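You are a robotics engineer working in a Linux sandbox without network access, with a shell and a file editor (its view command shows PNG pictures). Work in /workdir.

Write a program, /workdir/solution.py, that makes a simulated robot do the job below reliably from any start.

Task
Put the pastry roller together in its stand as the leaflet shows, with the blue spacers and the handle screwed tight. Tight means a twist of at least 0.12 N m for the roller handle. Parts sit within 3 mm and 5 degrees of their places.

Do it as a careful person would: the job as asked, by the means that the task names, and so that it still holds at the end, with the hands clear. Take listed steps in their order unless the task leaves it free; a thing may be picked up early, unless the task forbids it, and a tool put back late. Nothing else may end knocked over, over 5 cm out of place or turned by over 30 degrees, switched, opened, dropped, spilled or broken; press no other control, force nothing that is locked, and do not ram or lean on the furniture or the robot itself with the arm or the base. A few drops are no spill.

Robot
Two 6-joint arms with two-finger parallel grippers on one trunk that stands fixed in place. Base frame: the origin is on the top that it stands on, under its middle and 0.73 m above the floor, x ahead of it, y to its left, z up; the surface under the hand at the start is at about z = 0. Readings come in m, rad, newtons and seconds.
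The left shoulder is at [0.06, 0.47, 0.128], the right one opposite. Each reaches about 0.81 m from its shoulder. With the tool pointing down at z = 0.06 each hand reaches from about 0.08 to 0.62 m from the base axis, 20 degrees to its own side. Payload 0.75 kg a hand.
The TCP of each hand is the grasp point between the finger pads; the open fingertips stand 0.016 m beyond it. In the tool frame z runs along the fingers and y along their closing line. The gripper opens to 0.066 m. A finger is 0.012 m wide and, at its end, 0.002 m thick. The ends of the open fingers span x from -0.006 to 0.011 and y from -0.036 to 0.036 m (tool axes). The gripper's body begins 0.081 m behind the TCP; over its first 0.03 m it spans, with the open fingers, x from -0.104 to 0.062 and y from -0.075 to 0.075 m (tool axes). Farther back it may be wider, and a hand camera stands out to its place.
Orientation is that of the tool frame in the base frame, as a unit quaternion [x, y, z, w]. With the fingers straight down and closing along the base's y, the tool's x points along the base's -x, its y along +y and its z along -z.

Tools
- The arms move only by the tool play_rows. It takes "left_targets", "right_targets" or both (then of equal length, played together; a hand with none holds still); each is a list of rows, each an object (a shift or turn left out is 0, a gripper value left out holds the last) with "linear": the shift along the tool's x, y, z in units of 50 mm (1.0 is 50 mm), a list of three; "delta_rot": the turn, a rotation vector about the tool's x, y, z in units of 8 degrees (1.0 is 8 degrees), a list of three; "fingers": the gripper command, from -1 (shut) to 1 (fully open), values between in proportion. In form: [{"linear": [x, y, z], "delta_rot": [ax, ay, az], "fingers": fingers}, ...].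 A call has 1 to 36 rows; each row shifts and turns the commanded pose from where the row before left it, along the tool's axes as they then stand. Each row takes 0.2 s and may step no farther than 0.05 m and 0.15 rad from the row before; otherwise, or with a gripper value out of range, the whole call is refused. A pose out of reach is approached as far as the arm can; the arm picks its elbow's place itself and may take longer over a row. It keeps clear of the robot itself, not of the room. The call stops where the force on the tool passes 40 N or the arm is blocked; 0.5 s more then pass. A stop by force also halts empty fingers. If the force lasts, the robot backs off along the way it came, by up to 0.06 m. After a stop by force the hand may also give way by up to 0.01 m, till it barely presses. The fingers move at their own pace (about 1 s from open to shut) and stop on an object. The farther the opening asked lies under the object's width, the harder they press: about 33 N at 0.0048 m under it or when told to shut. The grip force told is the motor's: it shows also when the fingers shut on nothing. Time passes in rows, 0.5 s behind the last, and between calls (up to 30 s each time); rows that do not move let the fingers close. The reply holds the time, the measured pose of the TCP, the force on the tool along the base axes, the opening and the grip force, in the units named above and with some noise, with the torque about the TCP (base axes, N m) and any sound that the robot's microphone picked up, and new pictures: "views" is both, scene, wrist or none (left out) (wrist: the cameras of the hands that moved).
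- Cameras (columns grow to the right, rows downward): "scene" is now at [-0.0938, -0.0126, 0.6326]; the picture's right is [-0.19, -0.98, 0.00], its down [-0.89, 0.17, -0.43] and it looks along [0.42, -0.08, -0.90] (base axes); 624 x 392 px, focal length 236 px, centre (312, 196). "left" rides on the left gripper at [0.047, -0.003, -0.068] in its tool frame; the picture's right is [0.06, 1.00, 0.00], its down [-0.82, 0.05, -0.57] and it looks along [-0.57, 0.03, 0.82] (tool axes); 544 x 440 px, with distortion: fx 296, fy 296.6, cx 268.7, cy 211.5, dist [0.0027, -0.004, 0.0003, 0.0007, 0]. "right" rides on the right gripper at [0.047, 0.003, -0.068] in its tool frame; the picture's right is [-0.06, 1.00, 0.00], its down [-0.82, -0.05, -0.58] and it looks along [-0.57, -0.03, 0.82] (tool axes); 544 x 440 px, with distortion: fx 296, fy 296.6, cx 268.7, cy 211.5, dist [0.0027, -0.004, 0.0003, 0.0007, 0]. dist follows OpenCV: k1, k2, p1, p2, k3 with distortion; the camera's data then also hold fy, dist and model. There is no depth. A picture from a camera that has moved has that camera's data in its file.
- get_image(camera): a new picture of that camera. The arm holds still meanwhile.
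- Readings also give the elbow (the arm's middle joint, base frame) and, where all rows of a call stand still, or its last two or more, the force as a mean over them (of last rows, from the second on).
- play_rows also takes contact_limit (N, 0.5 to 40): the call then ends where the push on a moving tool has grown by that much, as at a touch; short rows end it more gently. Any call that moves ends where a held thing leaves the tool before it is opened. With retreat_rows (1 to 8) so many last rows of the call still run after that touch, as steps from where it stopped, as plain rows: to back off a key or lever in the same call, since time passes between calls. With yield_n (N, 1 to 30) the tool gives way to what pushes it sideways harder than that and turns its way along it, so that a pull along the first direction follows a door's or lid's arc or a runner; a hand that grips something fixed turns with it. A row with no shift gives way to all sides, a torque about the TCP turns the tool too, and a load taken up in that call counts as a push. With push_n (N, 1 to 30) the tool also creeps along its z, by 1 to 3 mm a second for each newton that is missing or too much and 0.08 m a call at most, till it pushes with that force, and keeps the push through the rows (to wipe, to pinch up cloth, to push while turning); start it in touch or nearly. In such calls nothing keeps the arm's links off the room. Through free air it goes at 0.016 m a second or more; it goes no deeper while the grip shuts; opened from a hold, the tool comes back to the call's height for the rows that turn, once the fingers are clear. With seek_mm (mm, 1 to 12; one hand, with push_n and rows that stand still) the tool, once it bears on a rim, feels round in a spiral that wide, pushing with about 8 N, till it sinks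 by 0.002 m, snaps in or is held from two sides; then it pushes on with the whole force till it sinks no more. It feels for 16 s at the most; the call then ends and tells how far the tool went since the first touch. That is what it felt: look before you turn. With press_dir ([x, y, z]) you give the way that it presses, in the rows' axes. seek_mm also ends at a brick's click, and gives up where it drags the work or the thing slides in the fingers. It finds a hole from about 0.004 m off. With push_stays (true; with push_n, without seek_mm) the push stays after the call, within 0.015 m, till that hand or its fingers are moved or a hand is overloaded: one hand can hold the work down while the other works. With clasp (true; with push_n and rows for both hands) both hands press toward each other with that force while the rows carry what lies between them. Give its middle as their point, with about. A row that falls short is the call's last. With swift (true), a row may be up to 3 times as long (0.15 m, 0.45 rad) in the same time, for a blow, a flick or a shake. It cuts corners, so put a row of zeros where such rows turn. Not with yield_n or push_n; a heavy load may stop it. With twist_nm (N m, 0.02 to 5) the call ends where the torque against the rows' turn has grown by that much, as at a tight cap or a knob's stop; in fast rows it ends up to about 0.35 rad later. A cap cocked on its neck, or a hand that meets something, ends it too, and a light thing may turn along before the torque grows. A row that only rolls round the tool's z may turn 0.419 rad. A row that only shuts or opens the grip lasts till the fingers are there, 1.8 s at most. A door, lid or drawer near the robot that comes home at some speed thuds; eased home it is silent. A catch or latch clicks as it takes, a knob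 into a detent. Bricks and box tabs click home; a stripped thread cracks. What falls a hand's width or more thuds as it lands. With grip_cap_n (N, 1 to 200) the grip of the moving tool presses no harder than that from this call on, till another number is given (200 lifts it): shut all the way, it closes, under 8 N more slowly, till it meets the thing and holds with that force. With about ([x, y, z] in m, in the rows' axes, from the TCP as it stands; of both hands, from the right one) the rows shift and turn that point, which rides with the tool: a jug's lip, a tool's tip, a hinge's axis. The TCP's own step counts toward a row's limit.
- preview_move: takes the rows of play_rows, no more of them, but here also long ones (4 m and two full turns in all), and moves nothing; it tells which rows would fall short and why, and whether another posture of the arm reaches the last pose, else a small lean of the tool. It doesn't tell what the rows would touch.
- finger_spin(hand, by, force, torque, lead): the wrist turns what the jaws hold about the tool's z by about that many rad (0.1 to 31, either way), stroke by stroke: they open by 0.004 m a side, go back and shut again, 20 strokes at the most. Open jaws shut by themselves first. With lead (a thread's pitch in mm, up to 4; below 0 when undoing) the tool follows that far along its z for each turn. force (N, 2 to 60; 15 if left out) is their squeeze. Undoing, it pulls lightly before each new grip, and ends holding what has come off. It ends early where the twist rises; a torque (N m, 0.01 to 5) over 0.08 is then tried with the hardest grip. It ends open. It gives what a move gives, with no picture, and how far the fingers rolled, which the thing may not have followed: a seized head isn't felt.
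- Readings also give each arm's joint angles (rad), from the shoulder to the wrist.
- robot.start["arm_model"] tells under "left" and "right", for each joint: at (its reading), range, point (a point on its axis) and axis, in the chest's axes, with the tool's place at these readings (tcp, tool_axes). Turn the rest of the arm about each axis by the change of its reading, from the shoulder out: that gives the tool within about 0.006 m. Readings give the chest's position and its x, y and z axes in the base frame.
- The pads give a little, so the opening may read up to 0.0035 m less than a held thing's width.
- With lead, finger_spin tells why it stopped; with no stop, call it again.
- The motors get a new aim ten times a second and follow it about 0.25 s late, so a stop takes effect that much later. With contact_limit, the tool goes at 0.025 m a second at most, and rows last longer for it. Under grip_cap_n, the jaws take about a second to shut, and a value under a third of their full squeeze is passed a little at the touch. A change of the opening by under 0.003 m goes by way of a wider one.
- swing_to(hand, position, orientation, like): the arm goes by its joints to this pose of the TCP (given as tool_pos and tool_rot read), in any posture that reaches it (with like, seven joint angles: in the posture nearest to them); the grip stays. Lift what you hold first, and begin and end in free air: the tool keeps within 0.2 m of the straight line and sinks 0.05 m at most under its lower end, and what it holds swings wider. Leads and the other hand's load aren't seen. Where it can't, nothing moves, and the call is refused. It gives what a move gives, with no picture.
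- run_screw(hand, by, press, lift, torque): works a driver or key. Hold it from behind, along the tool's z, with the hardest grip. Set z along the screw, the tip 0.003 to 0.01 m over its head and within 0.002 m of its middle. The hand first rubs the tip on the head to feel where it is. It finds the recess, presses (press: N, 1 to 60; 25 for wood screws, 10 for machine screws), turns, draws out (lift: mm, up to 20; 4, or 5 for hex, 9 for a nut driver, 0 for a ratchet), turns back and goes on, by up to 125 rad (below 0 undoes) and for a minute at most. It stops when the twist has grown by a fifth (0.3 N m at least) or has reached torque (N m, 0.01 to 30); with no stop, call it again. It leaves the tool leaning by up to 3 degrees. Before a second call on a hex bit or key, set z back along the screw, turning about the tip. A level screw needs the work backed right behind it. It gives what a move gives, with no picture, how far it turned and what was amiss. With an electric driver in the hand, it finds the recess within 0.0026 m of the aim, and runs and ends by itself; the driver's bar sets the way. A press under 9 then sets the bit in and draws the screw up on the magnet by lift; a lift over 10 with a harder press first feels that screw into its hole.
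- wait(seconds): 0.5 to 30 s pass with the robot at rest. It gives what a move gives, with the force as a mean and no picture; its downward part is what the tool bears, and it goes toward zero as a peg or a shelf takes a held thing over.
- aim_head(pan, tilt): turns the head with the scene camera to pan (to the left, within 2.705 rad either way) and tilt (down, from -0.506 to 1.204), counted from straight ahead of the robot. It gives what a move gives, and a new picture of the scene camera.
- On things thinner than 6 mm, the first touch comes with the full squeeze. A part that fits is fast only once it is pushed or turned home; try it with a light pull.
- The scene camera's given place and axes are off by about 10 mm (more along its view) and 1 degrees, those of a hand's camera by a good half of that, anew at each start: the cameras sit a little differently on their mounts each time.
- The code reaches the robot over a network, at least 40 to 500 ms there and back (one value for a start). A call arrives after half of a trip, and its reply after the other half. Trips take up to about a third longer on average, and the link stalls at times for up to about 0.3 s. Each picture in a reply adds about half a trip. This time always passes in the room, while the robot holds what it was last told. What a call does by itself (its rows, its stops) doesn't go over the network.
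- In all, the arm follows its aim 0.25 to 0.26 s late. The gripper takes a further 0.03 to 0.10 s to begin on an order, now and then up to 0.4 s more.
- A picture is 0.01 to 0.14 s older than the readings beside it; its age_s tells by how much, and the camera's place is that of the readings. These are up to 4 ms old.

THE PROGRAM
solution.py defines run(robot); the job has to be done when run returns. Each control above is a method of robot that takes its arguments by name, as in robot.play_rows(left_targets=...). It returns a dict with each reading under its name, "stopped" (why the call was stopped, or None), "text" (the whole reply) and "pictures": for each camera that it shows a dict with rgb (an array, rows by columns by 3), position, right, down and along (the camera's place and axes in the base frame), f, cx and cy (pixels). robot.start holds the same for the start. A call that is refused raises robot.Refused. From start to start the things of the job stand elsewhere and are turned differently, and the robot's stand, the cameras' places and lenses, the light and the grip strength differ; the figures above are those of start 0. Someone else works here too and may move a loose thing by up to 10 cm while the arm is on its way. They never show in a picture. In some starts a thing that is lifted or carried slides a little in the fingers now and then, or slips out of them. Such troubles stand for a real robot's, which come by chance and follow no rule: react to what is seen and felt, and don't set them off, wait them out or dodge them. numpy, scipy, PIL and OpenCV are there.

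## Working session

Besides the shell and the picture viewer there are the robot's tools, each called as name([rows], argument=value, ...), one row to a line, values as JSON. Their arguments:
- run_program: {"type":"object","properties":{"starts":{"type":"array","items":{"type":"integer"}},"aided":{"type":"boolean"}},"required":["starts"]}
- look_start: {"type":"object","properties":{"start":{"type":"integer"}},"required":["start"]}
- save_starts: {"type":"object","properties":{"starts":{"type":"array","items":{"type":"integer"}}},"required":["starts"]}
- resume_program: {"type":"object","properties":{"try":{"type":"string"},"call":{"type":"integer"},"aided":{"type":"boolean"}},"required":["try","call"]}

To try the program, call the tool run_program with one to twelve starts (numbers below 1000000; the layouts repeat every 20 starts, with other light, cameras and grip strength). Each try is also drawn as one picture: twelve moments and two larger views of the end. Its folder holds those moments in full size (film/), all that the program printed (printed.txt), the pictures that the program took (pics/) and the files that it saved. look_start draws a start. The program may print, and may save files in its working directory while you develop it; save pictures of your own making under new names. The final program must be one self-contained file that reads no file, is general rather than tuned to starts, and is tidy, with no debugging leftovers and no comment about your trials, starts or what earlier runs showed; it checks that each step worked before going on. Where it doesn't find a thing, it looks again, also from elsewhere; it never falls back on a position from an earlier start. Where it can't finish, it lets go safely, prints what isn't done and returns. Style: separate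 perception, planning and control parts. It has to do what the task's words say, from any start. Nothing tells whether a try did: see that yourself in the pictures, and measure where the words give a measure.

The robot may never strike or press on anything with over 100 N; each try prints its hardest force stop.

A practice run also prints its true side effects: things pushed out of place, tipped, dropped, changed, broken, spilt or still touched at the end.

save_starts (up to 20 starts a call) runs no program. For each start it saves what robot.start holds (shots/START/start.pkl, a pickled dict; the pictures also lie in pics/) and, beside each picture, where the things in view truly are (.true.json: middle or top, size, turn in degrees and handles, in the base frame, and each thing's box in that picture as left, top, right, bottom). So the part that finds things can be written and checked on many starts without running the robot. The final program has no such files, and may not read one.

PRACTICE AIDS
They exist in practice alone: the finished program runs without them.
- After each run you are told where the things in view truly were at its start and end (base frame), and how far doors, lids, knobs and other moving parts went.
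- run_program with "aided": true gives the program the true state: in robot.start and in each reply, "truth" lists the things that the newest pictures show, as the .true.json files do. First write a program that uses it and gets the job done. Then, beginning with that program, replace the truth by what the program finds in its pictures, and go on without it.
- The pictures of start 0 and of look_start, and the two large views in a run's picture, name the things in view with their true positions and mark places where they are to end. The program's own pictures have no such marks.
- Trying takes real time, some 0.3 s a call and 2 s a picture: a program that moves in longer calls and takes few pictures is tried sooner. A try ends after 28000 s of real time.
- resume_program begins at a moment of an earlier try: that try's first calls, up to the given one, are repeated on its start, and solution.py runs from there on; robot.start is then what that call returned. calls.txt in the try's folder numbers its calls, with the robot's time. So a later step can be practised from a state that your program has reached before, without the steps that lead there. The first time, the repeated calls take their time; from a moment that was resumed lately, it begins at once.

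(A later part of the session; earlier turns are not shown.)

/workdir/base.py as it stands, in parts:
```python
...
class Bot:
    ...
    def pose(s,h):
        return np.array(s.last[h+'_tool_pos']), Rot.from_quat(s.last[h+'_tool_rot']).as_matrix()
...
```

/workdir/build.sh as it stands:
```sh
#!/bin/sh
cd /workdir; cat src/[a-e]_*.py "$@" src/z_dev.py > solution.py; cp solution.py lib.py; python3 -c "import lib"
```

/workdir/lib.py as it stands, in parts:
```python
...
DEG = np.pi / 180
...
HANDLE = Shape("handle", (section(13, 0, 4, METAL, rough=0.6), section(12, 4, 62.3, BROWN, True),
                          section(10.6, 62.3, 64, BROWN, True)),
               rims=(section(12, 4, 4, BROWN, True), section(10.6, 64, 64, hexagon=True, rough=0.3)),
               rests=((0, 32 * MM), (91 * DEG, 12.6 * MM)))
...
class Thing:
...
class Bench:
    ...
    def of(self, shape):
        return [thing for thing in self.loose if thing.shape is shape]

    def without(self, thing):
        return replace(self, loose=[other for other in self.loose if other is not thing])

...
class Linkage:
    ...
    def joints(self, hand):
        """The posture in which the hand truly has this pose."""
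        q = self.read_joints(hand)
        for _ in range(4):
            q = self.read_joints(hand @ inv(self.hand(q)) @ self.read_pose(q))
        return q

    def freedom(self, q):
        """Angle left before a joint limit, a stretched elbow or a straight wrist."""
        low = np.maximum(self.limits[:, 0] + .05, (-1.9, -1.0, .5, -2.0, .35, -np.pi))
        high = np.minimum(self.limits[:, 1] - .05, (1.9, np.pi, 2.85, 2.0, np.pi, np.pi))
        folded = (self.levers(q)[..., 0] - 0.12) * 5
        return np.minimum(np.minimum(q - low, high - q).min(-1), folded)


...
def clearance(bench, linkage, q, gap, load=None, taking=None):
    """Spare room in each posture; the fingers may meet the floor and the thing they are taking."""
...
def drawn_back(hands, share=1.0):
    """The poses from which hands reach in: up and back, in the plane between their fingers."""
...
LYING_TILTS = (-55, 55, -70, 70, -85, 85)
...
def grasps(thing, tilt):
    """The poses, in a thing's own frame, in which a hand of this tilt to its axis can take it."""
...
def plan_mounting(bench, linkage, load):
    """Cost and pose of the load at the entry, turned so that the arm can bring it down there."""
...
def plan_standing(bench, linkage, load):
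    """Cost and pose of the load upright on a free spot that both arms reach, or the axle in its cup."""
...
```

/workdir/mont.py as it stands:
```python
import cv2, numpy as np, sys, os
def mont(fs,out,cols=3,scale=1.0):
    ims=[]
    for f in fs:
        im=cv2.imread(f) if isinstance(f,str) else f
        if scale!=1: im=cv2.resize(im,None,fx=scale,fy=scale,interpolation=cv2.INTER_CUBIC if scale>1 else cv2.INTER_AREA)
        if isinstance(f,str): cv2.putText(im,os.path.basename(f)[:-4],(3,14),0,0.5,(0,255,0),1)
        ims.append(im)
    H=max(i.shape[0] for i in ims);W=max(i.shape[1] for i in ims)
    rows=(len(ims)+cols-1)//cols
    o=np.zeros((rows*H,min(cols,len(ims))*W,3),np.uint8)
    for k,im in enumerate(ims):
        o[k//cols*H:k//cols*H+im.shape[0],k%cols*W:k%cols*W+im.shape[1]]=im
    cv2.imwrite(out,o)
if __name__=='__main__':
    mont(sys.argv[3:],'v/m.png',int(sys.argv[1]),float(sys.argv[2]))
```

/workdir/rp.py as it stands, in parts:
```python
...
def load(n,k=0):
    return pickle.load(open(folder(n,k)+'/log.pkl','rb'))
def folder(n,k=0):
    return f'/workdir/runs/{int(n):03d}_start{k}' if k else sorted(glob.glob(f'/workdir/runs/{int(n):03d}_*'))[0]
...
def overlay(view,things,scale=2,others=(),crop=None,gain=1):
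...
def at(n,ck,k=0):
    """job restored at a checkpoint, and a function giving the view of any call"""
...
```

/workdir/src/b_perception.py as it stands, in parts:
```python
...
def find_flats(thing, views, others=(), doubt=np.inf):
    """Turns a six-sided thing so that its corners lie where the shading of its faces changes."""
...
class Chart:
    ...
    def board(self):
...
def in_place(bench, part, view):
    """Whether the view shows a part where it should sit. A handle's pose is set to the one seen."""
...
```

```bash
cd /workdir && sed -n 330,620p src/b_perception.py; cat tt.py sh.py; ls runs; ls runs/019_start39
```

```text
    thing.pose = thing.pose @ turn(Z, turns[(evidence / (1 + (turns / doubt) ** 2)).argmax()])


def find_jaws(views):
    """Sees where the open fingers stand in front of a hand's camera, and so where that is mounted."""
    linkage, blend = views[0].linkage, copy(views[0])
    blend.image = sum(view.image for view in views) / len(views)
    blend.pose, blend.clear = np.eye(4), np.ones_like(blend.clear)
    shape, fits = finger_shape(np.mean([view.gap for view in views])), []
    for depth in np.arange(-27, 28, 6) * MM:
        fingers = Thing(shape, shift(z=depth) @ inv(linkage.mount))
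        adjust([(blend, fingers)], *placer({fingers: spread(5, 5, .4, .4)}), (14, 8, 4, 2, 2), search=70)
        fits.append((support([blend], fingers), fingers.pose))
    score, linkage.jaws = max(fits, key=first)
    linkage.errors[14:17] = inv(linkage.jaws @ linkage.mount)[:3, 3]
    for view in views:
        view.ride(linkage, view.q, view.gap)
    return score


def landmarks_of(bench):
    kinds = (STAND, RED_SPACER, SPACER, WHEEL)
    return [bench.board] + [thing for thing in bench.things if thing.upright and thing.shape in kinds]


def calibrate(views, landmarks, searches):
    """Fits the arms' errors, the fixed cameras and the landmarks' places to all the views."""
    linkages = list(dict.fromkeys(view.linkage for view in views if view.linkage))
    count = len(Linkage.ERROR_SPREAD)
    for search in searches:
        loose = {view: spread(12, 20, 1.2, 1.2) for view in views if not view.linkage}
        for thing in landmarks:
            loose[thing] = spread(10, 0, 0, 5 * (thing.shape.hexagonal or thing.shape is BOARD))
        place_loose, deviations = placer(loose)
        starts = [linkage.errors for linkage in linkages]

        def place(x):
            place_loose(x[count * len(linkages):])
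            for i, linkage in enumerate(linkages):
                linkage.errors = starts[i] + x[i * count:(i + 1) * count]
                riders = [view for view in views if view.linkage is linkage]
                for view, pose in zip(riders, linkage.camera(np.array([v.q for v in riders]))):
                    view.pose = pose

        sightings = [(view, thing) for view in views for thing in landmarks
                     if (not search if thing.shape is BOARD else Outline(view, thing).share > 0.3)]
        adjust(sightings, place, np.r_[np.tile(Linkage.ERROR_SPREAD, len(linkages)), deviations],
               (4,) if search else (6, 3, 2), () if search else landmarks, search)
    return np.median([support([view], thing, landmarks) for view, thing in sightings])


class Chart:
    """A view redrawn as a map of the bench, in log colours relative to the board's wood."""
    STEP, LEVEL = 2 * MM, 19 * MM
    xy = np.moveaxis(np.mgrid[-0.1:0.66:STEP, -0.66:0.66:STEP], 0, -1)
    # How each shape stands out: weights of red, green and blue, its core's width, its rim's radius.
    MARKS = {WHEEL: ((.6, .4, 1), 36, 42), SPACER: ((-.8, 0, .8), 14, 22),
             RED_SPACER: ((1, -1, 0), 14, 27), STAND: ((-.7, 0, 0), 80, 78),
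             HANDLE: ((2, -2.2, 0), 16, 46), AXLE: ((2, -2.2, 0), 16, 46)}

    def __init__(self, view, board=None, known=()):
        self.view = view
        self.xy = np.moveaxis(np.mgrid[-0.1:0.66:self.STEP, -0.66:0.66:self.STEP], 0, -1)
        points = np.dstack([self.xy, np.full(self.xy.shape[:2], self.LEVEL)])
        pixels = view.pixels(points)
        self.seen = view.shows(pixels)
        local = apply(inv(board.pose if board else shift(0.3)), points)[..., :2]
        inner = self.seen & (np.abs(local) < BOARD_SIZE * (0.48 if board else 0.33)).all(-1)
        self.logs = np.log(view.colours(pixels) + 4)
        self.logs -= np.median(self.logs[inner], 0) if inner.any() else self.logs
        self.logs[~self.seen] = 0
        self.bench = self.seen & (local[..., X] < BOARD_SIZE[X] / 2)
        self.bench &= np.abs(local[..., Y]) < BOARD_SIZE[Y] / 2 + 0.12
        for thing in known:
            self.blank(thing)

    def at_height(self, xy, z):
        eye = self.view.pose[:3, 3]
        return np.r_[eye[:2] + (xy - eye[:2]) * (eye[Z] - z) / (eye[Z] - self.LEVEL), z]

    def board(self):
        tint = np.abs(self.logs - self.logs[..., 1:2])
        wood = self.seen & (tint < (0.09, 1, 0.13)).all(-1) & (self.logs[..., 1] > -0.7)
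        wood = cv2.morphologyEx(wood.astype(np.uint8), cv2.MORPH_OPEN, np.ones((13, 13)))
        count, labels = cv2.connectedComponents(wood)
        patch = max((self.xy[labels == i] for i in range(1, count)), key=len, default=np.zeros((1, 2)))
        centre, size, angle = cv2.minAreaRect(patch.astype(np.float32))
        if np.abs(np.sort(size) - BOARD_SIZE).max() > 0.09:
            return None
        yaw = wrap(angle * DEG + (size[0] > size[1]) * np.pi / 2, np.pi)
        return Thing(BOARD, shift(*self.at_height(np.array(centre), BOARD_TOP)) @ turn(Z, yaw))

    def blank(self, thing):
        """Takes a known thing off the map."""
        near = norm(self.xy - thing.middle[:2], axis=-1) < 0.2
        local = apply(inv(thing.pose), np.vstack([self.view.pose[:3, 3],
                                                  np.insert(self.xy[near], Z, self.LEVEL, 1)]))
        near[near] = np.isfinite([first_hit(part, local[0], local[1:] - local[0], 3 * MM)
                                  for part in thing.shape.sections]).any(0)
        self.logs[near], self.bench[near] = 0, False

    def spots(self, shape):
        """The places that stand out from all around them as the shape would, the clearest first."""
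        weights, core, rim = self.MARKS[shape]
        mark = np.maximum(self.logs @ np.float32(weights), 0)
        soft = cv2.blur(mark, (5, 5))
        steps = turn(Z, np.arange(8) * 45 * DEG)[:, :2, X] * rim * MM / self.STEP
        around = np.sort([np.roll(soft, step, (0, 1)) for step in steps.round().astype(int)], 0)
        score = (cv2.blur(mark, (int(core * MM / self.STEP) | 1,) * 2) - around[-2]) * self.bench
        peaks = (score == cv2.dilate(score, np.ones((int(1.6 * rim * MM / self.STEP) | 1,) * 2)))
        peaks &= score > 0.12
        return sorted(zip(score[peaks], self.xy[peaks]), key=lambda spot: -spot[0])

    def guesses(self, shape, xy, floor):
        """For each way the shape can rest at a spot, the poses that suit the picture best."""
        for tilt, height in shape.rests:
            scored = []
            for yaw in np.arange(0, 360 if tilt else 60 if shape.hexagonal else 1, 15) * DEG:
                pose = turn(Z, yaw) @ turn(Y, tilt) @ shift(z=-shape.rests[0][1])
                thing = Thing(shape, shift(*self.at_height(xy, floor + height)) @ pose)
                scored.append((-hunt(thing, [self.view], 9 * MM), yaw, thing))
            yield from (thing for *_, thing in sorted(scored)[:3])


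def fit(thing, views, deviations, reaches, others=()):
    """Fits one thing to the views and returns how well they bear it out."""
    adjust([(view, thing) for view in views], *placer({thing: deviations}), reaches, others)
    return support(views, thing, others)


def fit_resting(thing, views, others):
    """Like fit, for a thing at rest. Standing upright is the likelier way to rest and scores more."""
    if not thing.upright:
        return 0.88 * fit(thing, views, spread(3, 6, 6, 0), (5, 3, 2, 2), others)
    deviations = spread(8, 0.3, 1.5 * (thing.shape is AXLE), 8 * (thing.shape is STAND))
    score = fit(thing, views, deviations, (5, 3, 2), others)
    if thing.shape in (AXLE, HANDLE):
        for _ in range(2):
            find_flats(thing, views, others)
            score = fit(thing, views, spread(1, 0, 0, 0), (3, 2), others)
    return score


def find(wanted, views, bench):
    """As many of the wanted shapes, all of one colour, as the views show beside the known things."""
    wanted, found = list(wanted), []
    known = [thing for thing in bench.things if thing.shape is not CUP or AXLE not in wanted]
    for view in views:
        if not wanted:
            break
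        chart, scored = Chart(view, bench.board, known + found), []
        for spot, (contrast, xy) in enumerate(chart.spots(wanted[0])[:len(wanted) + 1]):
            place = np.r_[xy, 0]
            guesses = [guess for shape in dict.fromkeys(wanted)
                       for guess in chart.guesses(shape, xy, bench.floor(place))]
            near = sorted(views, key=lambda other: norm(other.pose[:3, 3] - place))
            near = [other for other in near if other.shows(other.pixels(place[None]))[0]
                    and Outline(other, guesses[0], known).share > 0.6][:5] or [view]
            scores = [fit_resting(guess, near, known) for guess in guesses]
            scored += [(score + 0.3 * contrast, spot, guess)
                       for score, guess in zip(scores, guesses) if score > 0.5]
            dbg(" find", wanted[0].name, xy * 1000, contrast, np.array(scores), len(near))
        taken = set()
        for _, spot, thing in sorted(scored, key=first, reverse=True):
            if thing.shape in wanted and spot not in taken:
                wanted.remove(thing.shape)
                taken.add(spot)
                found.append(thing)
    return found


def take_stock(bench, views):
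    """Finds the stand and all loose parts afresh."""
    bench.loose = []
    if bench.built:
        track_stand(bench, views[:1], 0.12)
    else:
        bench.stand = next(iter(find([STAND], views, replace(bench, stand=None))), None)
    for shapes in ((RED_SPACER,), (SPACER,), (WHEEL,), (AXLE, HANDLE)):
        bench.loose += find([shape for shape in KIT[len(bench.built):] if shape in shapes], views, bench)
    for t in bench.things[3:]: dbg('stock', t.shape.name, t.middle * 1000, tilt_of(t.pose) / DEG, yaw_of(t.pose) / DEG)


def still_there(bench, thing, view):
    """Finds a loose thing again in a close view. Tells whether it lies about as it was known to."""
    rest, seen = bench.without(thing), replace(thing)
    hunt(seen, [view], 10 * MM)
    score = fit_resting(seen, [view], rest.things) + 0.05
    dbg('again', thing.shape.name, score, six(inv(thing.pose) @ seen.pose))
    if score < 0.75:
        for other in find([thing.shape], [view], rest):
            score, seen = max((score, seen), (fit_resting(other, [view], rest.things), other), key=first)
            dbg('other', score, six(inv(thing.pose) @ seen.pose))
    if score < 0.5:
        raise Setback(f"the {thing.shape.name} is not where it was")
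    change, thing.pose = as_six(inv(thing.pose) @ seen.pose), seen.pose
    return norm(change[:3]) < 8 * MM and norm(change[3:]) < 15 * DEG


def track_stand(bench, views, reach):
    """Brings the place of the stand, and of all that it carries, up to date."""
    views = [view for view in views if Outline(view, bench.stand, bench.built).share > 0.2]
    if not views:
        return
    best = (0.4, None)
    for search in (0, reach):
        if best[0] < 0.7:
            stand = replace(bench.stand)
            hunt(stand, views, search)
            score = fit(stand, views, spread(3, 0, 0, 0 if bench.built else 2), (4, 2, 2), bench.built)
            best = max(best, (score, stand), key=first)
            dbg('stand', score, six(inv(bench.stand.pose) @ stand.pose))
    if not best[1]:
        raise Setback("the stand is not where it was")
    bench.move_stand(best[1].pose)


def find_entry(bench, views):
    """The middle of the entry. The axle can lean a little, so its tip is looked for."""
    if not bench.built:
        return bench.entry[:3, 3]
    tip = Thing(TIP, bench.entry)
    hunt(tip, views, 3 * MM)
    score = fit(tip, views, spread(2, 1, 0, 0), (3, 2, 2))
    dbg('tip', score, (tip.pose - bench.entry)[:3, 3] * 1000)
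    return (tip.pose if score > 0.45 else bench.entry)[:3, 3]


def in_fingers(thing, hand):
    """A thing as the load of the hand that has just shut on it, and so has centred it."""
    load = Thing(thing.shape, inv(hand) @ thing.pose)
    pose = right_way_up(load)
    off = (pose @ shift(z=HOLDS[thing.shape].height))[Y, 3]
    return Thing(thing.shape, shift(y=-off) @ pose)


def find_load(load, view):
    """Sees how a part sits in the fingers, allowing for its having slid. Masks it in the view."""
    hand = view.pose @ view.linkage.jaws
    pinch, best = hand @ shift(*PINCH), (0, None)
    slips = [(0, 0, 0)] + [(x, z, angle) for x in (0, -4, 4) for z in (-3, 3, 8) for angle in (0, -12, 12)]
    for x, z, angle in slips:
        held, start = Thing(load.shape, None), pinch @ shift(x * MM, 0, z * MM) @ turn(Y, angle * DEG)

        def place(change):
            held.pose = start @ nudge(change) @ shift(*-PINCH) @ load.pose
        adjust([(view, held)], place, np.r_[1.5 * MM, 0.5 * MM, 1.5 * MM, DEG, 2 * DEG, DEG], (8, 5, 3, 2, 2))
        if held.shape is AXLE:
            find_flats(held, [view], doubt=20 * DEG)
        best = max(best, (support([view], held), held), key=first)
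        if best[0] > 0.65:
            break
    score, held = best
    dbg('load', score, (x, z, angle), held and six(shift(*-PINCH) @ inv(hand) @ held.pose @ inv(load.pose) @ shift(*PINCH)), 'gap', view.gap * 1000)
    if score < 0.35:
        raise Setback(f"the {load.shape.name} sits badly in the fingers")
    load.pose = inv(hand) @ held.pose
    view.cover(held)


def blue_share(view, ring):
    """How much of the place of a ring's top face is bluer than the wheel around it."""
    def blueness(radius):
        circle = rim_points(Section(radius, 0, 0), ring.shape.height, MM)[0]
        red, _, blue = view.colours(view.pixels(apply(ring.pose, circle))[None])[0].T
        return (blue + 5) / (red + 5)
    return (blueness(8.5 * MM) > 1.22 * np.median(blueness(18 * MM))).mean()


def in_place(bench, part, view):
    """Whether the view shows a part where it should sit. A handle's pose is set to the one seen."""
    seen = replace(part)
    others = [bench.stand] + bench.built[:1]
    score = fit(seen, [view], spread(1.5, 1.5, 0, 0), (6, 4, 2, 2), others)
    if part.shape.hexagonal:
        find_flats(seen, [view], others, doubt=15 * DEG)
        score = fit(seen, [view], spread(1, 1, part.shape is AXLE, 0), (3, 2), others)
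    dbg('in place', part.shape.name, score, six(inv(part.pose) @ seen.pose), blue_share(view, seen))
    if part.shape.bore and (blue_share(view, seen) > 0.4) != (part.shape is SPACER):
        return False
    if score < 0.5 or norm(seen.middle - part.middle) > 7 * MM:
        return False
    if part.shape is HANDLE:
        part.pose = seen.pose
    return True


"""tt.py run k i0 i1 [names]: truth and readings per call"""
from rp import *
def line(log,i,names):
    n,k,r=log[i]
    h=next((h for h in('left','right') if h+'_targets' in k or k.get('hand')==h),None)
    s=f"{i} {n[:4]} {h and h[0]} n{len(k.get(str(h)+'_targets',[]))} t{r.get('t')} "
    s+=' | '.join(f"{t['name'].split()[-1][:2]} {np.round(np.array(t['centre'])*1000).astype(int)} y{t['yaw']:.0f} t{t['tilt']}" for t in r.get('truth',[]) if any(x in t['name'] for x in names))
    if h and h+'_torque' in r:
        z=Rotation.from_quat(r[h+'_tool_rot']).as_matrix()[:,2]
        s+=f" F{r[h+'_contact_force']} tw {-np.dot(r[h+'_torque'],z):.2f} gap {r[h+'_finger_gap']*1000:.1f} gf {r[h+'_grip_force']} j6 {r[h+'_joint angles'][6]}"
    return s
if __name__=='__main__':
    log=load(sys.argv[1],int(sys.argv[2]))
    for i in range(int(sys.argv[3]),min(len(log),int(sys.argv[4]))): print(line(log,i,sys.argv[5:] or('handle','axle','stand')))
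"""sh.py cols scale run:k:call ... -> v/m.png"""
from rp import *
L={};ims=[]
for a in sys.argv[3:]:
    n,k,c=map(int,a.split(':'))
    if (n,k) not in L: L[n,k]=load(n,k)
    for p in lib._unpack(L[n,k][c][2])['pictures'].values():
        im=np.ascontiguousarray(p['rgb'][...,::-1]);cv2.putText(im,a,(3,16),0,.6,(0,255,0),2);ims.append(im)
mont(ims,'v/m.png',int(sys.argv[1]),float(sys.argv[2]))
002_start0
003_start6
004_start6
005_start26
006_start6
007_start6
008_start6
009_start6
010_start6
011_start6
012_start6
013_start6
014_start6
015_start6
016_start6
017_start6
018_start20
018_start21
018_start22
019_start23
019_start24
019_start25
019_start27
019_start28
019_start29
019_start30
019_start31
019_start32
019_start33
019_start34
019_start39
calls.txt
ck_105.pkl
ck_129.pkl
ck_152.pkl
ck_178.pkl
ck_201.pkl
ck_225.pkl
ck_250.pkl
ck_47.pkl
ck_77.pkl
dbg.txt
film
film.png
log.pkl
pics
printed.txt
solution.py
```

```bash
cd /workdir && tail -n 30 runs/019_start39/dbg.txt | cut -c1-200; grep -h -E "tighten|stroke" runs/019_start{24,29,34}/dbg.txt | cut -c1-220
```

```text
[320] stock wheel [280.17 -53.28 129.25] 0.00 20.10
[320] stock blue spacer [280.17 -53.28 144.25] 0.00 -99.90
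[320] stock wheel [280.17 -53.28 159.25] 0.00 80.10
[320] stock blue spacer [280.17 -53.28 174.25] 0.00 -129.90
[320] stock wheel [280.17 -53.28 189.25] 0.00 -149.90
[320] stock red spacer [240.64 130.04  19.  ] 0.00 0.00
[320] stock red spacer [270.47 247.13  19.  ] 0.00 0.00
[320] stock red spacer [360.68 191.88  19.  ] 0.00 0.00
[320] stock handle [  90.65 -201.33   13.55] 89.29 -2.62
[339] stand 0.87 [ 0.01 -0.02  0.    0.    0.   -0.  ]
[339]  find red spacer [242. 132.] 0.96 [1.] 6
[339]  find red spacer [272. 248.] 0.95 [0.99] 5
[339]  find red spacer [364. 194.] 0.90 [1.] 2
[339]  find red spacer [  76. -198.] 0.20 [0.59] 6
[339]  find handle [  76. -196.] 0.45 [0.14 0.15 0.14 0.59 0.58 0.46] 5
[339] stock cup [329.41  96.64  24.  ] 0.00 0.00
[339] stock stand [280.19 -53.3   34.25] 0.00 30.10
[339] stock axle [280.19 -53.3  119.75] 0.00 30.10
[339] stock wheel [280.19 -53.3   99.25] 0.00 -99.90
[339] stock blue spacer [280.19 -53.3  114.25] 0.00 30.10
[339] stock wheel [280.19 -53.3  129.25] 0.00 20.10
[339] stock blue spacer [280.19 -53.3  144.25] 0.00 -99.90
[339] stock wheel [280.19 -53.3  159.25] 0.00 80.10
[339] stock blue spacer [280.19 -53.3  174.25] 0.00 -129.90
[339] stock wheel [280.19 -53.3  189.25] 0.00 -149.90
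[339] stock red spacer [239.85 129.82  19.06] 0.00 0.00
[339] stock red spacer [269.93 246.87  19.07] 0.00 0.00
[339] stock red spacer [360.63 191.81  19.  ] 0.00 0.00
[339] stock handle [  91.73 -201.23   11.7 ] 87.12 -1.59
[339] SETBACK no handle is within reach
[306] stroke 0.75 0.02 23.70 [298.37  55.61 232.19]
[308] stroke 1.50 0.02 23.50 [297.92  55.51 231.28]
[310] stroke 2.25 -0.01 24.20 [298.27  55.61 230.99]
[312] stroke 3.00 0.05 23.70 [298.11  55.91 231.07]
[314] stroke 3.75 0.01 23.80 [297.98  55.91 231.17]
[316] stroke 3.93 0.05 24.10 [296.9   56.89 231.59]
[319] stroke 3.98 -0.01 43.50 [295.38  55.91 231.21]
[340] tighten 0.02 [0.   0.   0.1  0.14 0.17 0.15 0.15 0.28 0.23 0.2  0.18 0.34] 23.20 30.5
[389] stroke 0.75 0.03 23.80 [285.75  52.65 234.29]
[391] stroke 1.50 -0.01 23.70 [285.25  52.88 230.88]
[393] stroke 2.25 0.07 24.00 [286.55  53.21 229.97]
[395] stroke 3.00 0.02 23.90 [285.96  52.78 230.16]
[397] stroke 3.75 0.04 23.80 [286.55  52.9  228.56]
[399] stroke 3.93 0.05 23.80 [284.46  54.57 228.78]
[402] stroke 4.00 0.02 44.60 [283.93  53.42 228.6 ]
[422] tighten 0.01 [0.   0.   0.09 0.17 0.18 0.19 0.2  0.21 0.23 0.22 0.38] 23.60 20.9
[297] stroke 0.75 0.06 23.60 [ 325.47 -100.58  228.9 ]
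[299] stroke 1.50 0.05 24.00 [ 325.92 -100.93  227.59]
[301] stroke 2.25 0.01 24.00 [ 325.77 -101.06  226.41]
[303] stroke 3.00 0.03 23.70 [ 325.93 -100.63  226.31]
[305] stroke 3.75 0.01 23.90 [ 326.18 -100.47  226.09]
[307] stroke 3.93 0.06 23.80 [ 325.56 -100.98  225.83]
[310] stroke 3.98 0.05 44.20 [ 325.79 -102.15  226.2 ]
[327] tighten 0.00 [0.   0.   0.19 0.25 0.2  0.27 0.26 0.22 0.24 0.3  0.38] 23.60 20.9
```

```bash
cd /workdir && ./build.sh && cat > o15.py <<'E'
from rp import *
job,view,log=at(19,250,39)
b=job.bench
h=b.of(HANDLE)[0]
print(h.pose, h.middle, b.board.pose[:3,3], b.stand.pose[:3,3])
for t in b.things: print(t.shape.name,t.middle)
for tilt in LYING_TILTS:
    options=grasps(h,tilt*DEG)
    hands=drawn_back(h.pose@options[:,None],(0,.2,.5,1))
    for a in job.arms:
        L=a.linkage
        q=L.joints(hands);fr=L.freedom(q)
        for i in range(len(options)):
            if hands[i,0,2,2]<-.3:
                print(tilt,a.name,i,'z',hands[i,0,:3,2],'y',hands[i,0,:3,1],'free',fr[i],'clear',clearance(b,L,q[i],.044,taking=h)*1000, plan_standing(b.without(h),L,Thing(HANDLE,inv(options[i])))[0], plan_mounting(b.without(h),L,Thing(HANDLE,inv(options[i])))[0])
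E
python3 o15.py
```

```text
[[ 0.02 -0.07 -1.    0.13]
 [-0.01 -1.    0.07 -0.2 ]
 [-1.    0.   -0.02  0.01]
 [ 0.    0.    0.    1.  ]] [ 0.1  -0.2   0.01] [ 0.3  -0.05  0.01] [ 0.28 -0.05  0.01]
arm base [0.06 0.47 0.08]
arm base [ 0.06 -0.47  0.08]
mast [0.   0.   0.15]
cup [0.33 0.1  0.02]
stand [ 0.28 -0.05  0.03]
axle [ 0.28 -0.05  0.12]
wheel [ 0.28 -0.05  0.1 ]
blue spacer [ 0.28 -0.05  0.11]
wheel [ 0.28 -0.05  0.13]
blue spacer [ 0.28 -0.05  0.14]
wheel [ 0.28 -0.05  0.16]
blue spacer [ 0.28 -0.05  0.17]
wheel [ 0.28 -0.05  0.19]
red spacer [0.27 0.25 0.02]
red spacer [0.24 0.13 0.02]
red spacer [0.36 0.19 0.02]
handle [ 0.1  -0.2   0.01]
-55 left 2 z [ 0.61  0.37 -0.7 ] y [-0.05 -0.87 -0.5 ] free [-0.3 -0.3 -0.3 -0.3] clear [-53.94 -56.06 -57.28 -53.81] 2.2317322028611692 1.0954175110649487
-55 left 3 z [ 0.56 -0.45 -0.7 ] y [-0.07 -0.86  0.5 ] free [0.16 0.2  0.18 0.14] clear [-67.8  -63.84 -52.84 -43.76] 2.231732202861182 1.0954175110649462
-55 right 2 z [ 0.61  0.37 -0.7 ] y [-0.05 -0.87 -0.5 ] free [-0.07 -0.11 -0.18 -0.3 ] clear [-0.54  9.01 23.33 47.19] 1.9949970835576667 0.8994388702704793
-55 right 3 z [ 0.56 -0.45 -0.7 ] y [-0.07 -0.86  0.5 ] free [0.14 0.12 0.1  0.06] clear [-0.67  8.83  4.95  2.42] 1.9949970835576645 0.899438870270481
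55 left 0 z [ 0.56 -0.45 -0.7 ] y [ 0.07  0.86 -0.5 ] free [0.17 0.2  0.18 0.14] clear [-65.73 -63.58 -54.78 -46.53] inf 1.0514058475490107
55 left 5 z [ 0.61  0.37 -0.7 ] y [0.05 0.87 0.5 ] free [-0.3 -0.3 -0.3 -0.3] clear [-52.93 -55.46 -57.49 -55.14] inf 1.0514058475490098
55 right 0 z [ 0.56 -0.45 -0.7 ] y [ 0.07  0.86 -0.5 ] free [0.15 0.13 0.11 0.07] clear [-2.5   7.01  4.03  1.21] inf 0.9153138585672248
55 right 5 z [ 0.61  0.37 -0.7 ] y [0.05 0.87 0.5 ] free [-0.08 -0.13 -0.17 -0.29] clear [-2.37  7.18 21.5  45.36] inf 0.9153138585672258
-70 left 2 z [ 0.39  0.44 -0.81] y [-0.05 -0.87 -0.5 ] free [-0.3 -0.3 -0.3 -0.3] clear [-31.   -35.26 -42.27 -53.13] inf 1.2912900748744318
-70 left 3 z [ 0.33 -0.5  -0.8 ] y [-0.07 -0.86  0.5 ] free [0.27 0.28 0.26 0.22] clear [-27.3  -35.02 -46.84 -59.21] inf 1.2912900748744307
-70 right 2 z [ 0.39  0.44 -0.81] y [-0.05 -0.87 -0.5 ] free [ 0.14  0.1   0.02 -0.12] clear [-0.23  9.32 23.64 45.49] inf 0.9674747797747735
-70 right 3 z [ 0.33 -0.5  -0.8 ] y [-0.07 -0.86  0.5 ] free [0.27 0.25 0.23 0.18] clear [ -0.36   9.15   1.53 -15.41] inf 0.9674747797747779
70 left 0 z [ 0.33 -0.5  -0.8 ] y [ 0.07  0.86 -0.5 ] free [0.27 0.29 0.27 0.23] clear [-24.64 -31.96 -43.69 -56.94] inf 1.126178254321576
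70 left 5 z [ 0.39  0.44 -0.81] y [0.05 0.87 0.5 ] free [-0.3 -0.3 -0.3 -0.3] clear [-29.03 -33.22 -40.31 -51.43] inf 1.126178254321577
70 right 0 z [ 0.33 -0.5  -0.8 ] y [ 0.07  0.86 -0.5 ] free [0.28 0.26 0.24 0.19] clear [ -1.48   8.03   1.55 -14.93] inf 1.0243036973700148
70 right 5 z [ 0.39  0.44 -0.81] y [0.05 0.87 0.5 ] free [ 0.03  0.11  0.04 -0.1 ] clear [-1.35  8.2  22.52 44.77] inf 1.0243036973700133
-85 left 2 z [ 0.14  0.49 -0.86] y [-0.05 -0.87 -0.5 ] free [-0.3 -0.3 -0.3 -0.3] clear [-16.37  -9.42 -12.06 -24.25] inf 1.5265291947737003
-85 left 3 z [ 0.07 -0.51 -0.86] y [-0.07 -0.86  0.5 ] free [0.29 0.33 0.36 0.33] clear [  0.19   9.69  -0.44 -14.86] inf 1.526529194773701
-85 right 2 z [ 0.14  0.49 -0.86] y [-0.05 -0.87 -0.5 ] free [-0.2  -0.13 -0.03  0.12] clear [ 0.33  9.87 24.19 43.  ] inf 1.155226650369926
-85 right 3 z [ 0.07 -0.51 -0.86] y [-0.07 -0.86  0.5 ] free [0.42 0.39 0.36 0.32] clear [ 0.19  9.69 16.62 -7.7 ] inf 1.155226650369929
85 left 0 z [ 0.07 -0.51 -0.86] y [ 0.07  0.86 -0.5 ] free [0.28 0.33 0.37 0.33] clear [ -0.15   9.35   2.87 -11.87] inf 1.3027668718292942
85 left 5 z [ 0.14  0.49 -0.86] y [0.05 0.87 0.5 ] free [-0.3 -0.3 -0.3 -0.3] clear [-16.78  -9.83  -9.98 -22.03] inf 1.3027668718292933
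85 right 0 z [ 0.07 -0.51 -0.86] y [ 0.07  0.86 -0.5 ] free [0.43 0.41 0.37 0.33] clear [-0.15  9.35 18.22 -6.08] inf 1.2460442388682935
85 right 5 z [ 0.14  0.49 -0.86] y [0.05 0.87 0.5 ] free [-0.2  -0.14 -0.03  0.11] clear [-0.02  9.53 23.85 43.06] inf 1.246044238868294
```

```bash
cd /workdir && cat > o16.py <<'E'
from rp import *
import re
os.environ['OFFLINE']='1'
for n,k in [(18,20),(18,21),(18,22),(19,24),(19,29),(19,34),(19,39),(19,33)]:
    d=folder(n,k);T=[]
    class U(pickle.Unpickler):
        def persistent_load(s,p): return None if p[0]=='robot' else getattr(lib,p[1])
    for f in sorted(glob.glob(d+'/ck_*.pkl'),key=lambda f:int(f.split('_')[-1][:-4])):
        j=U(open(f,'rb')).load();T.append([a.trim for a in j.arms])
    T=np.array(T)*1000
    print(n,k,'max',np.abs(T).max((0,1,2)))
E
python3 o16.py; grep -h settle runs/018*/dbg.txt runs/019_start{24,29,34,39}/dbg.txt | awk '{print $3}' | sort -n | uniq -c; grep -h "in place" runs/018*/dbg.txt runs/019_start{24,29,34,39}/dbg.txt | cut -d' ' -f4- | sort | cut -c1-100 | awk 'NR%3==0'; grep SETBACK runs/01[89]*/dbg.txt | cut -c1-150
```

```text
18 20 max [12.3  11.47 18.78  8.59 11.12  9.82]
18 21 max [ 8.7  16.41 27.79 12.85 11.58 11.69]
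18 22 max [ 4.98  9.67 14.6   9.63  5.99  7.66]
19 24 max [10.9  10.32 10.43  7.59  7.1  15.03]
19 29 max [12.1  14.13 24.06  5.18 13.   11.01]
19 34 max [ 3.47  8.54 13.09  5.16  7.54  7.22]
19 39 max [ 5.04  9.05 11.32  8.81  7.17  9.76]
19 33 max [ 6.06 10.06  9.84  6.64  6.7   6.16]
     36 1
     32 2
     31 3
     12 4
     13 5
      7 6
     17 7
      1 8
axle 0.90 [ 0.8  -0.98 -0.32 -0.35 -0.23  1.  ] 0.00
axle 0.92 [-0.01  0.36 -0.45  0.25  0.29 -3.  ] 0.00
blue spacer 0.76 [ 0.17 -0.19 -0.51  0.    0.    0.  ] 0.76
blue spacer 0.79 [-0.34  0.63 -0.92  0.    0.    0.  ] 0.81
blue spacer 0.84 [ 0.14  0.56 -0.52  0.    0.   -0.  ] 0.39
blue spacer 0.88 [ 0.09 -0.17 -0.88  0.    0.   -0.  ] 0.81
blue spacer 0.89 [ 0.23  0.34 -0.96  0.    0.    0.  ] 0.29
blue spacer 0.92 [ 0.17  0.14 -0.96  0.    0.   -0.  ] 0.83
blue spacer 0.93 [ 0.49 -0.11 -1.21  0.    0.    0.  ] 0.80
blue spacer 0.95 [-0.42  0.26 -0.56  0.    0.    0.  ] 0.76
handle 0.51 [-0.04 -0.09  0.43  0.    0.    5.  ] 0.00
handle 0.59 [ 0.93  0.98 -0.39  0.    0.    2.  ] 0.00
handle 0.62 [-0.99  1.17  0.27  0.    0.   10.  ] 0.00
handle 0.67 [ 1.92 -0.38 -1.16  0.    0.   -7.  ] 0.00
handle 0.69 [-0.13  0.17  0.29  0.    0.    3.  ] 0.00
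handle 0.74 [-0.21  1.79 -1.15  0.    0.    3.  ] 0.00
handle 0.78 [-0.66  0.28 -0.09  0.    0.    4.  ] 0.00
handle 0.81 [1.13 1.05 1.17 0.   0.   0.  ] 0.00
handle 0.84 [ 1.66  0.85 -0.25  0.    0.    2.  ] 0.00
handle 0.87 [-0.45 -1.47 -0.26  0.    0.    2.  ] 0.00
wheel 0.88 [ 1.13 -0.23  2.01  0.    0.   -0.  ] 0.00
wheel 0.90 [ 0.65 -1.14  2.64  0.    0.   -0.  ] 0.00
wheel 0.91 [ 1.23 -0.61  2.61  0.    0.   -0.  ] 0.00
wheel 0.93 [-0.81  0.74  3.18  0.    0.   -0.  ] 0.00
wheel 0.94 [-0.98  1.5   1.37  0.    0.    0.  ] 0.00
wheel 0.95 [ 0.74 -1.01  1.6   0.    0.   -0.  ] 0.00
wheel 0.95 [0.09 0.35 3.5  0.   0.   0.  ] 0.00
wheel 0.97 [ 0.35 -0.08  2.3   0.    0.   -0.  ] 0.00
wheel 0.98 [ 0.48 -0.46  2.55  0.    0.    0.  ] 0.00
wheel 0.99 [-0.6   0.28  3.52  0.    0.   -0.  ] 0.00
runs/018_start20/dbg.txt:[202] SETBACK the wheel is not where it was
runs/019_start30/dbg.txt:[57] SETBACK stopped in row 4 (left hand): the held thing left the tool; the commanded pose is now the measured one
runs/019_start30/dbg.txt:[77] SETBACK no axle is in sight
runs/019_start30/dbg.txt:[97] SETBACK no axle is in sight
runs/019_start30/dbg.txt:[117] SETBACK no axle is in sight
runs/019_start30/dbg.txt:[136] SETBACK no axle is in sight
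runs/019_start30/dbg.txt:[156] SETBACK no axle is in sight
runs/019_start33/dbg.txt:[156] SETBACK the fingers did not get the wheel
runs/019_start33/dbg.txt:[172] SETBACK stopped in row 8 (right hand): the force on the tool passed its limit at 40 N (the readings are from after the 
runs/019_start33/dbg.txt:[197] SETBACK the wheel is not where it was
runs/019_start33/dbg.txt:[224] SETBACK stopped in row 6 (right hand): the force on the tool passed its limit at 40 N (the readings are from after the 
runs/019_start33/dbg.txt:[251] SETBACK stopped in row 5 (right hand): the force on the tool passed its limit at 43 N (the readings are from after the 
runs/019_start33/dbg.txt:[285] SETBACK stopped in row 6 (right hand): the force on the tool passed its limit at 44 N (the readings are from after the 
runs/019_start34/dbg.txt:[184] SETBACK stopped in row 9 (right hand): the held thing left the tool; the commanded pose is now the measured one
runs/019_start39/dbg.txt:[250] SETBACK no handle is within reach
runs/019_start39/dbg.txt:[254] SETBACK no handle is within reach
runs/019_start39/dbg.txt:[274] SETBACK no handle is within reach
runs/019_start39/dbg.txt:[298] SETBACK no handle is within reach
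runs/019_start39/dbg.txt:[318] SETBACK no handle is within reach
runs/019_start39/dbg.txt:[339] SETBACK no handle is within reach
```

```bash
cd /workdir && grep "in place blue" runs/01[89]*/dbg.txt | awk '$NF<0.6' | cut -c1-140; grep "in place handle" runs/01[89]*/dbg.txt | awk '$5<0.62' | cut -c1-140
```

```text
runs/018_start20/dbg.txt:[135] in place blue spacer 0.83 [-0.45  0.47 -0.41  0.    0.    0.  ] 0.27
runs/018_start20/dbg.txt:[195] in place blue spacer 0.84 [ 0.14  0.56 -0.52  0.    0.   -0.  ] 0.39
runs/018_start20/dbg.txt:[261] in place blue spacer 0.80 [ 0.56 -0.53 -0.74  0.    0.   -0.  ] 0.47
runs/018_start21/dbg.txt:[237] in place blue spacer 0.89 [ 0.23  0.34 -0.96  0.    0.    0.  ] 0.29
runs/018_start21/dbg.txt:[292] in place blue spacer 0.89 [ 0.5  -0.31 -1.01  0.    0.    0.  ] 0.25
runs/019_start24/dbg.txt:[320] in place handle 0.58 [-0.27 -0.97  0.21  0.    0.    4.  ] 0.00
runs/019_start29/dbg.txt:[383] in place handle 0.59 [-1.27  0.69  0.9   0.    0.    1.  ] 0.00
runs/019_start29/dbg.txt:[403] in place handle 0.51 [-0.04 -0.09  0.43  0.    0.    5.  ] 0.00
runs/019_start34/dbg.txt:[293] in place handle 0.54 [-0.07 -0.09 -0.02  0.    0.   -4.  ] 0.00
runs/019_start34/dbg.txt:[331] in place handle 0.59 [ 0.93  0.98 -0.39  0.    0.    2.  ] 0.00
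```

```bash
cd /workdir && python3 sh.py 3 0.8 18:20:135 18:21:237 18:21:292 19:29:383 19:29:403 19:34:331
```

```text
(no output)
```

View /workdir/v/m.png

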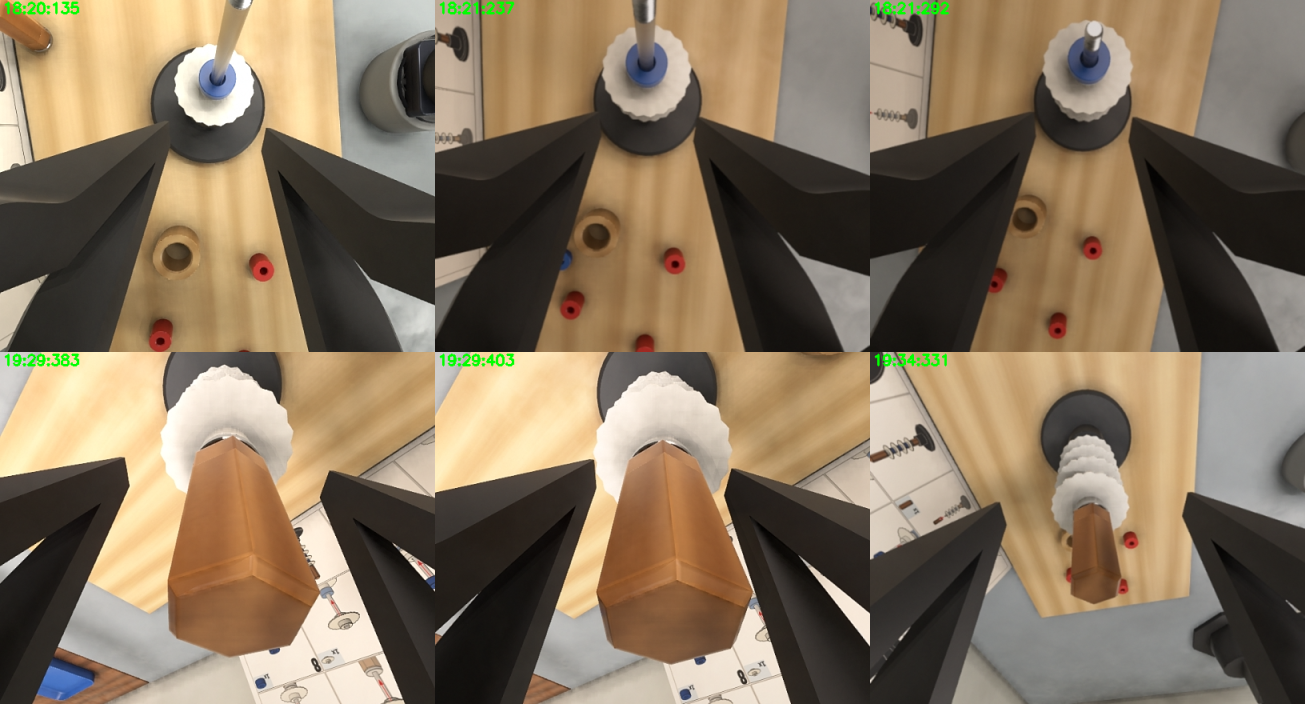

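```bash
cd /workdir && grep "in place handle\|CHECKPOINT add_part 9" runs/019_start{24,29,34}/dbg.txt | cut -c1-140; cat > o17.py <<'E'
from rp import *
ims=[]
for n,k,cs in [(19,29,(383,403)),(19,34,(293,331)),(19,24,(320,))]:
    cks=sorted(int(f.split('_')[-1][:-4]) for f in glob.glob(folder(n,k)+'/ck_*.pkl'))
    job,view,log=at(n,cks[-2],k)
    b=job.bench;h=b.built[-1]
    for c in cs:
        v=view(c)
        t=[t for t in log[c][2]['truth'] if 'handle' in t['name']][0]
        h.pose[2,3]=t['centre'][2]-.032
        find_flats(h,[v])
        in_place(b,h,v)
        ims.append(overlay(v,[h],1.5,[b.stand,b.built[0]],crop=(272,250,300,340)))
mont(ims,'v/m.png',3,1)
E
python3 o17.py
```

```text
runs/019_start24/dbg.txt:[295] in place handle 0.74 [-0.21  1.79 -1.15  0.    0.    3.  ] 0.00
runs/019_start24/dbg.txt:[295] CHECKPOINT add_part 9 real 1505 t 812
runs/019_start24/dbg.txt:[298] in place handle 0.80 [ 0.22 -2.08  1.    0.    0.    6.  ] 0.00
runs/019_start24/dbg.txt:[300] in place handle 0.69 [-0.13  0.17  0.29  0.    0.    3.  ] 0.00
runs/019_start24/dbg.txt:[320] in place handle 0.58 [-0.27 -0.97  0.21  0.    0.    4.  ] 0.00
runs/019_start24/dbg.txt:[344] in place handle 0.72 [  0.21   1.28   0.1    0.     0.   -11.  ] 0.00
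runs/019_start29/dbg.txt:[378] in place handle 0.87 [-0.45 -1.47 -0.26  0.    0.    2.  ] 0.00
runs/019_start29/dbg.txt:[378] CHECKPOINT add_part 9 real 1711 t 867
runs/019_start29/dbg.txt:[381] in place handle 0.73 [ 0.66  0.65 -0.99  0.    0.   -0.  ] 0.00
runs/019_start29/dbg.txt:[383] in place handle 0.59 [-1.27  0.69  0.9   0.    0.    1.  ] 0.00
runs/019_start29/dbg.txt:[403] in place handle 0.51 [-0.04 -0.09  0.43  0.    0.    5.  ] 0.00
runs/019_start29/dbg.txt:[426] in place handle 0.67 [ 1.92 -0.38 -1.16  0.    0.   -7.  ] 0.00
runs/019_start34/dbg.txt:[289] in place handle 0.85 [-0.57  0.95  0.26  0.    0.    1.  ] 0.00
runs/019_start34/dbg.txt:[289] CHECKPOINT add_part 9 real 1444 t 777
runs/019_start34/dbg.txt:[291] in place handle 0.64 [-0.42  0.08 -0.3   0.    0.    0.  ] 0.00
runs/019_start34/dbg.txt:[293] in place handle 0.54 [-0.07 -0.09 -0.02  0.    0.   -4.  ] 0.00
runs/019_start34/dbg.txt:[311] in place handle 0.77 [ 0.7  -0.05 -0.36  0.    0.    3.  ] 0.00
runs/019_start34/dbg.txt:[331] in place handle 0.59 [ 0.93  0.98 -0.39  0.    0.    2.  ] 0.00
[378] in place handle 0.56 [-0.29  1.19 -0.13  0.    0.    3.  ] 0.00
[378] in place handle 0.84 [ 0.8  -0.08  0.05  0.    0.    1.  ] 0.00
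[289] in place handle 0.80 [ 0.05 -0.22  0.14  0.    0.   -1.  ] 0.00
[289] in place handle 0.59 [-0.13  0.08  0.36  0.    0.   -0.  ] 0.00
[295] in place handle 0.43 [-1.49 -2.54  1.29  0.    0.   -5.  ] 0.00
```

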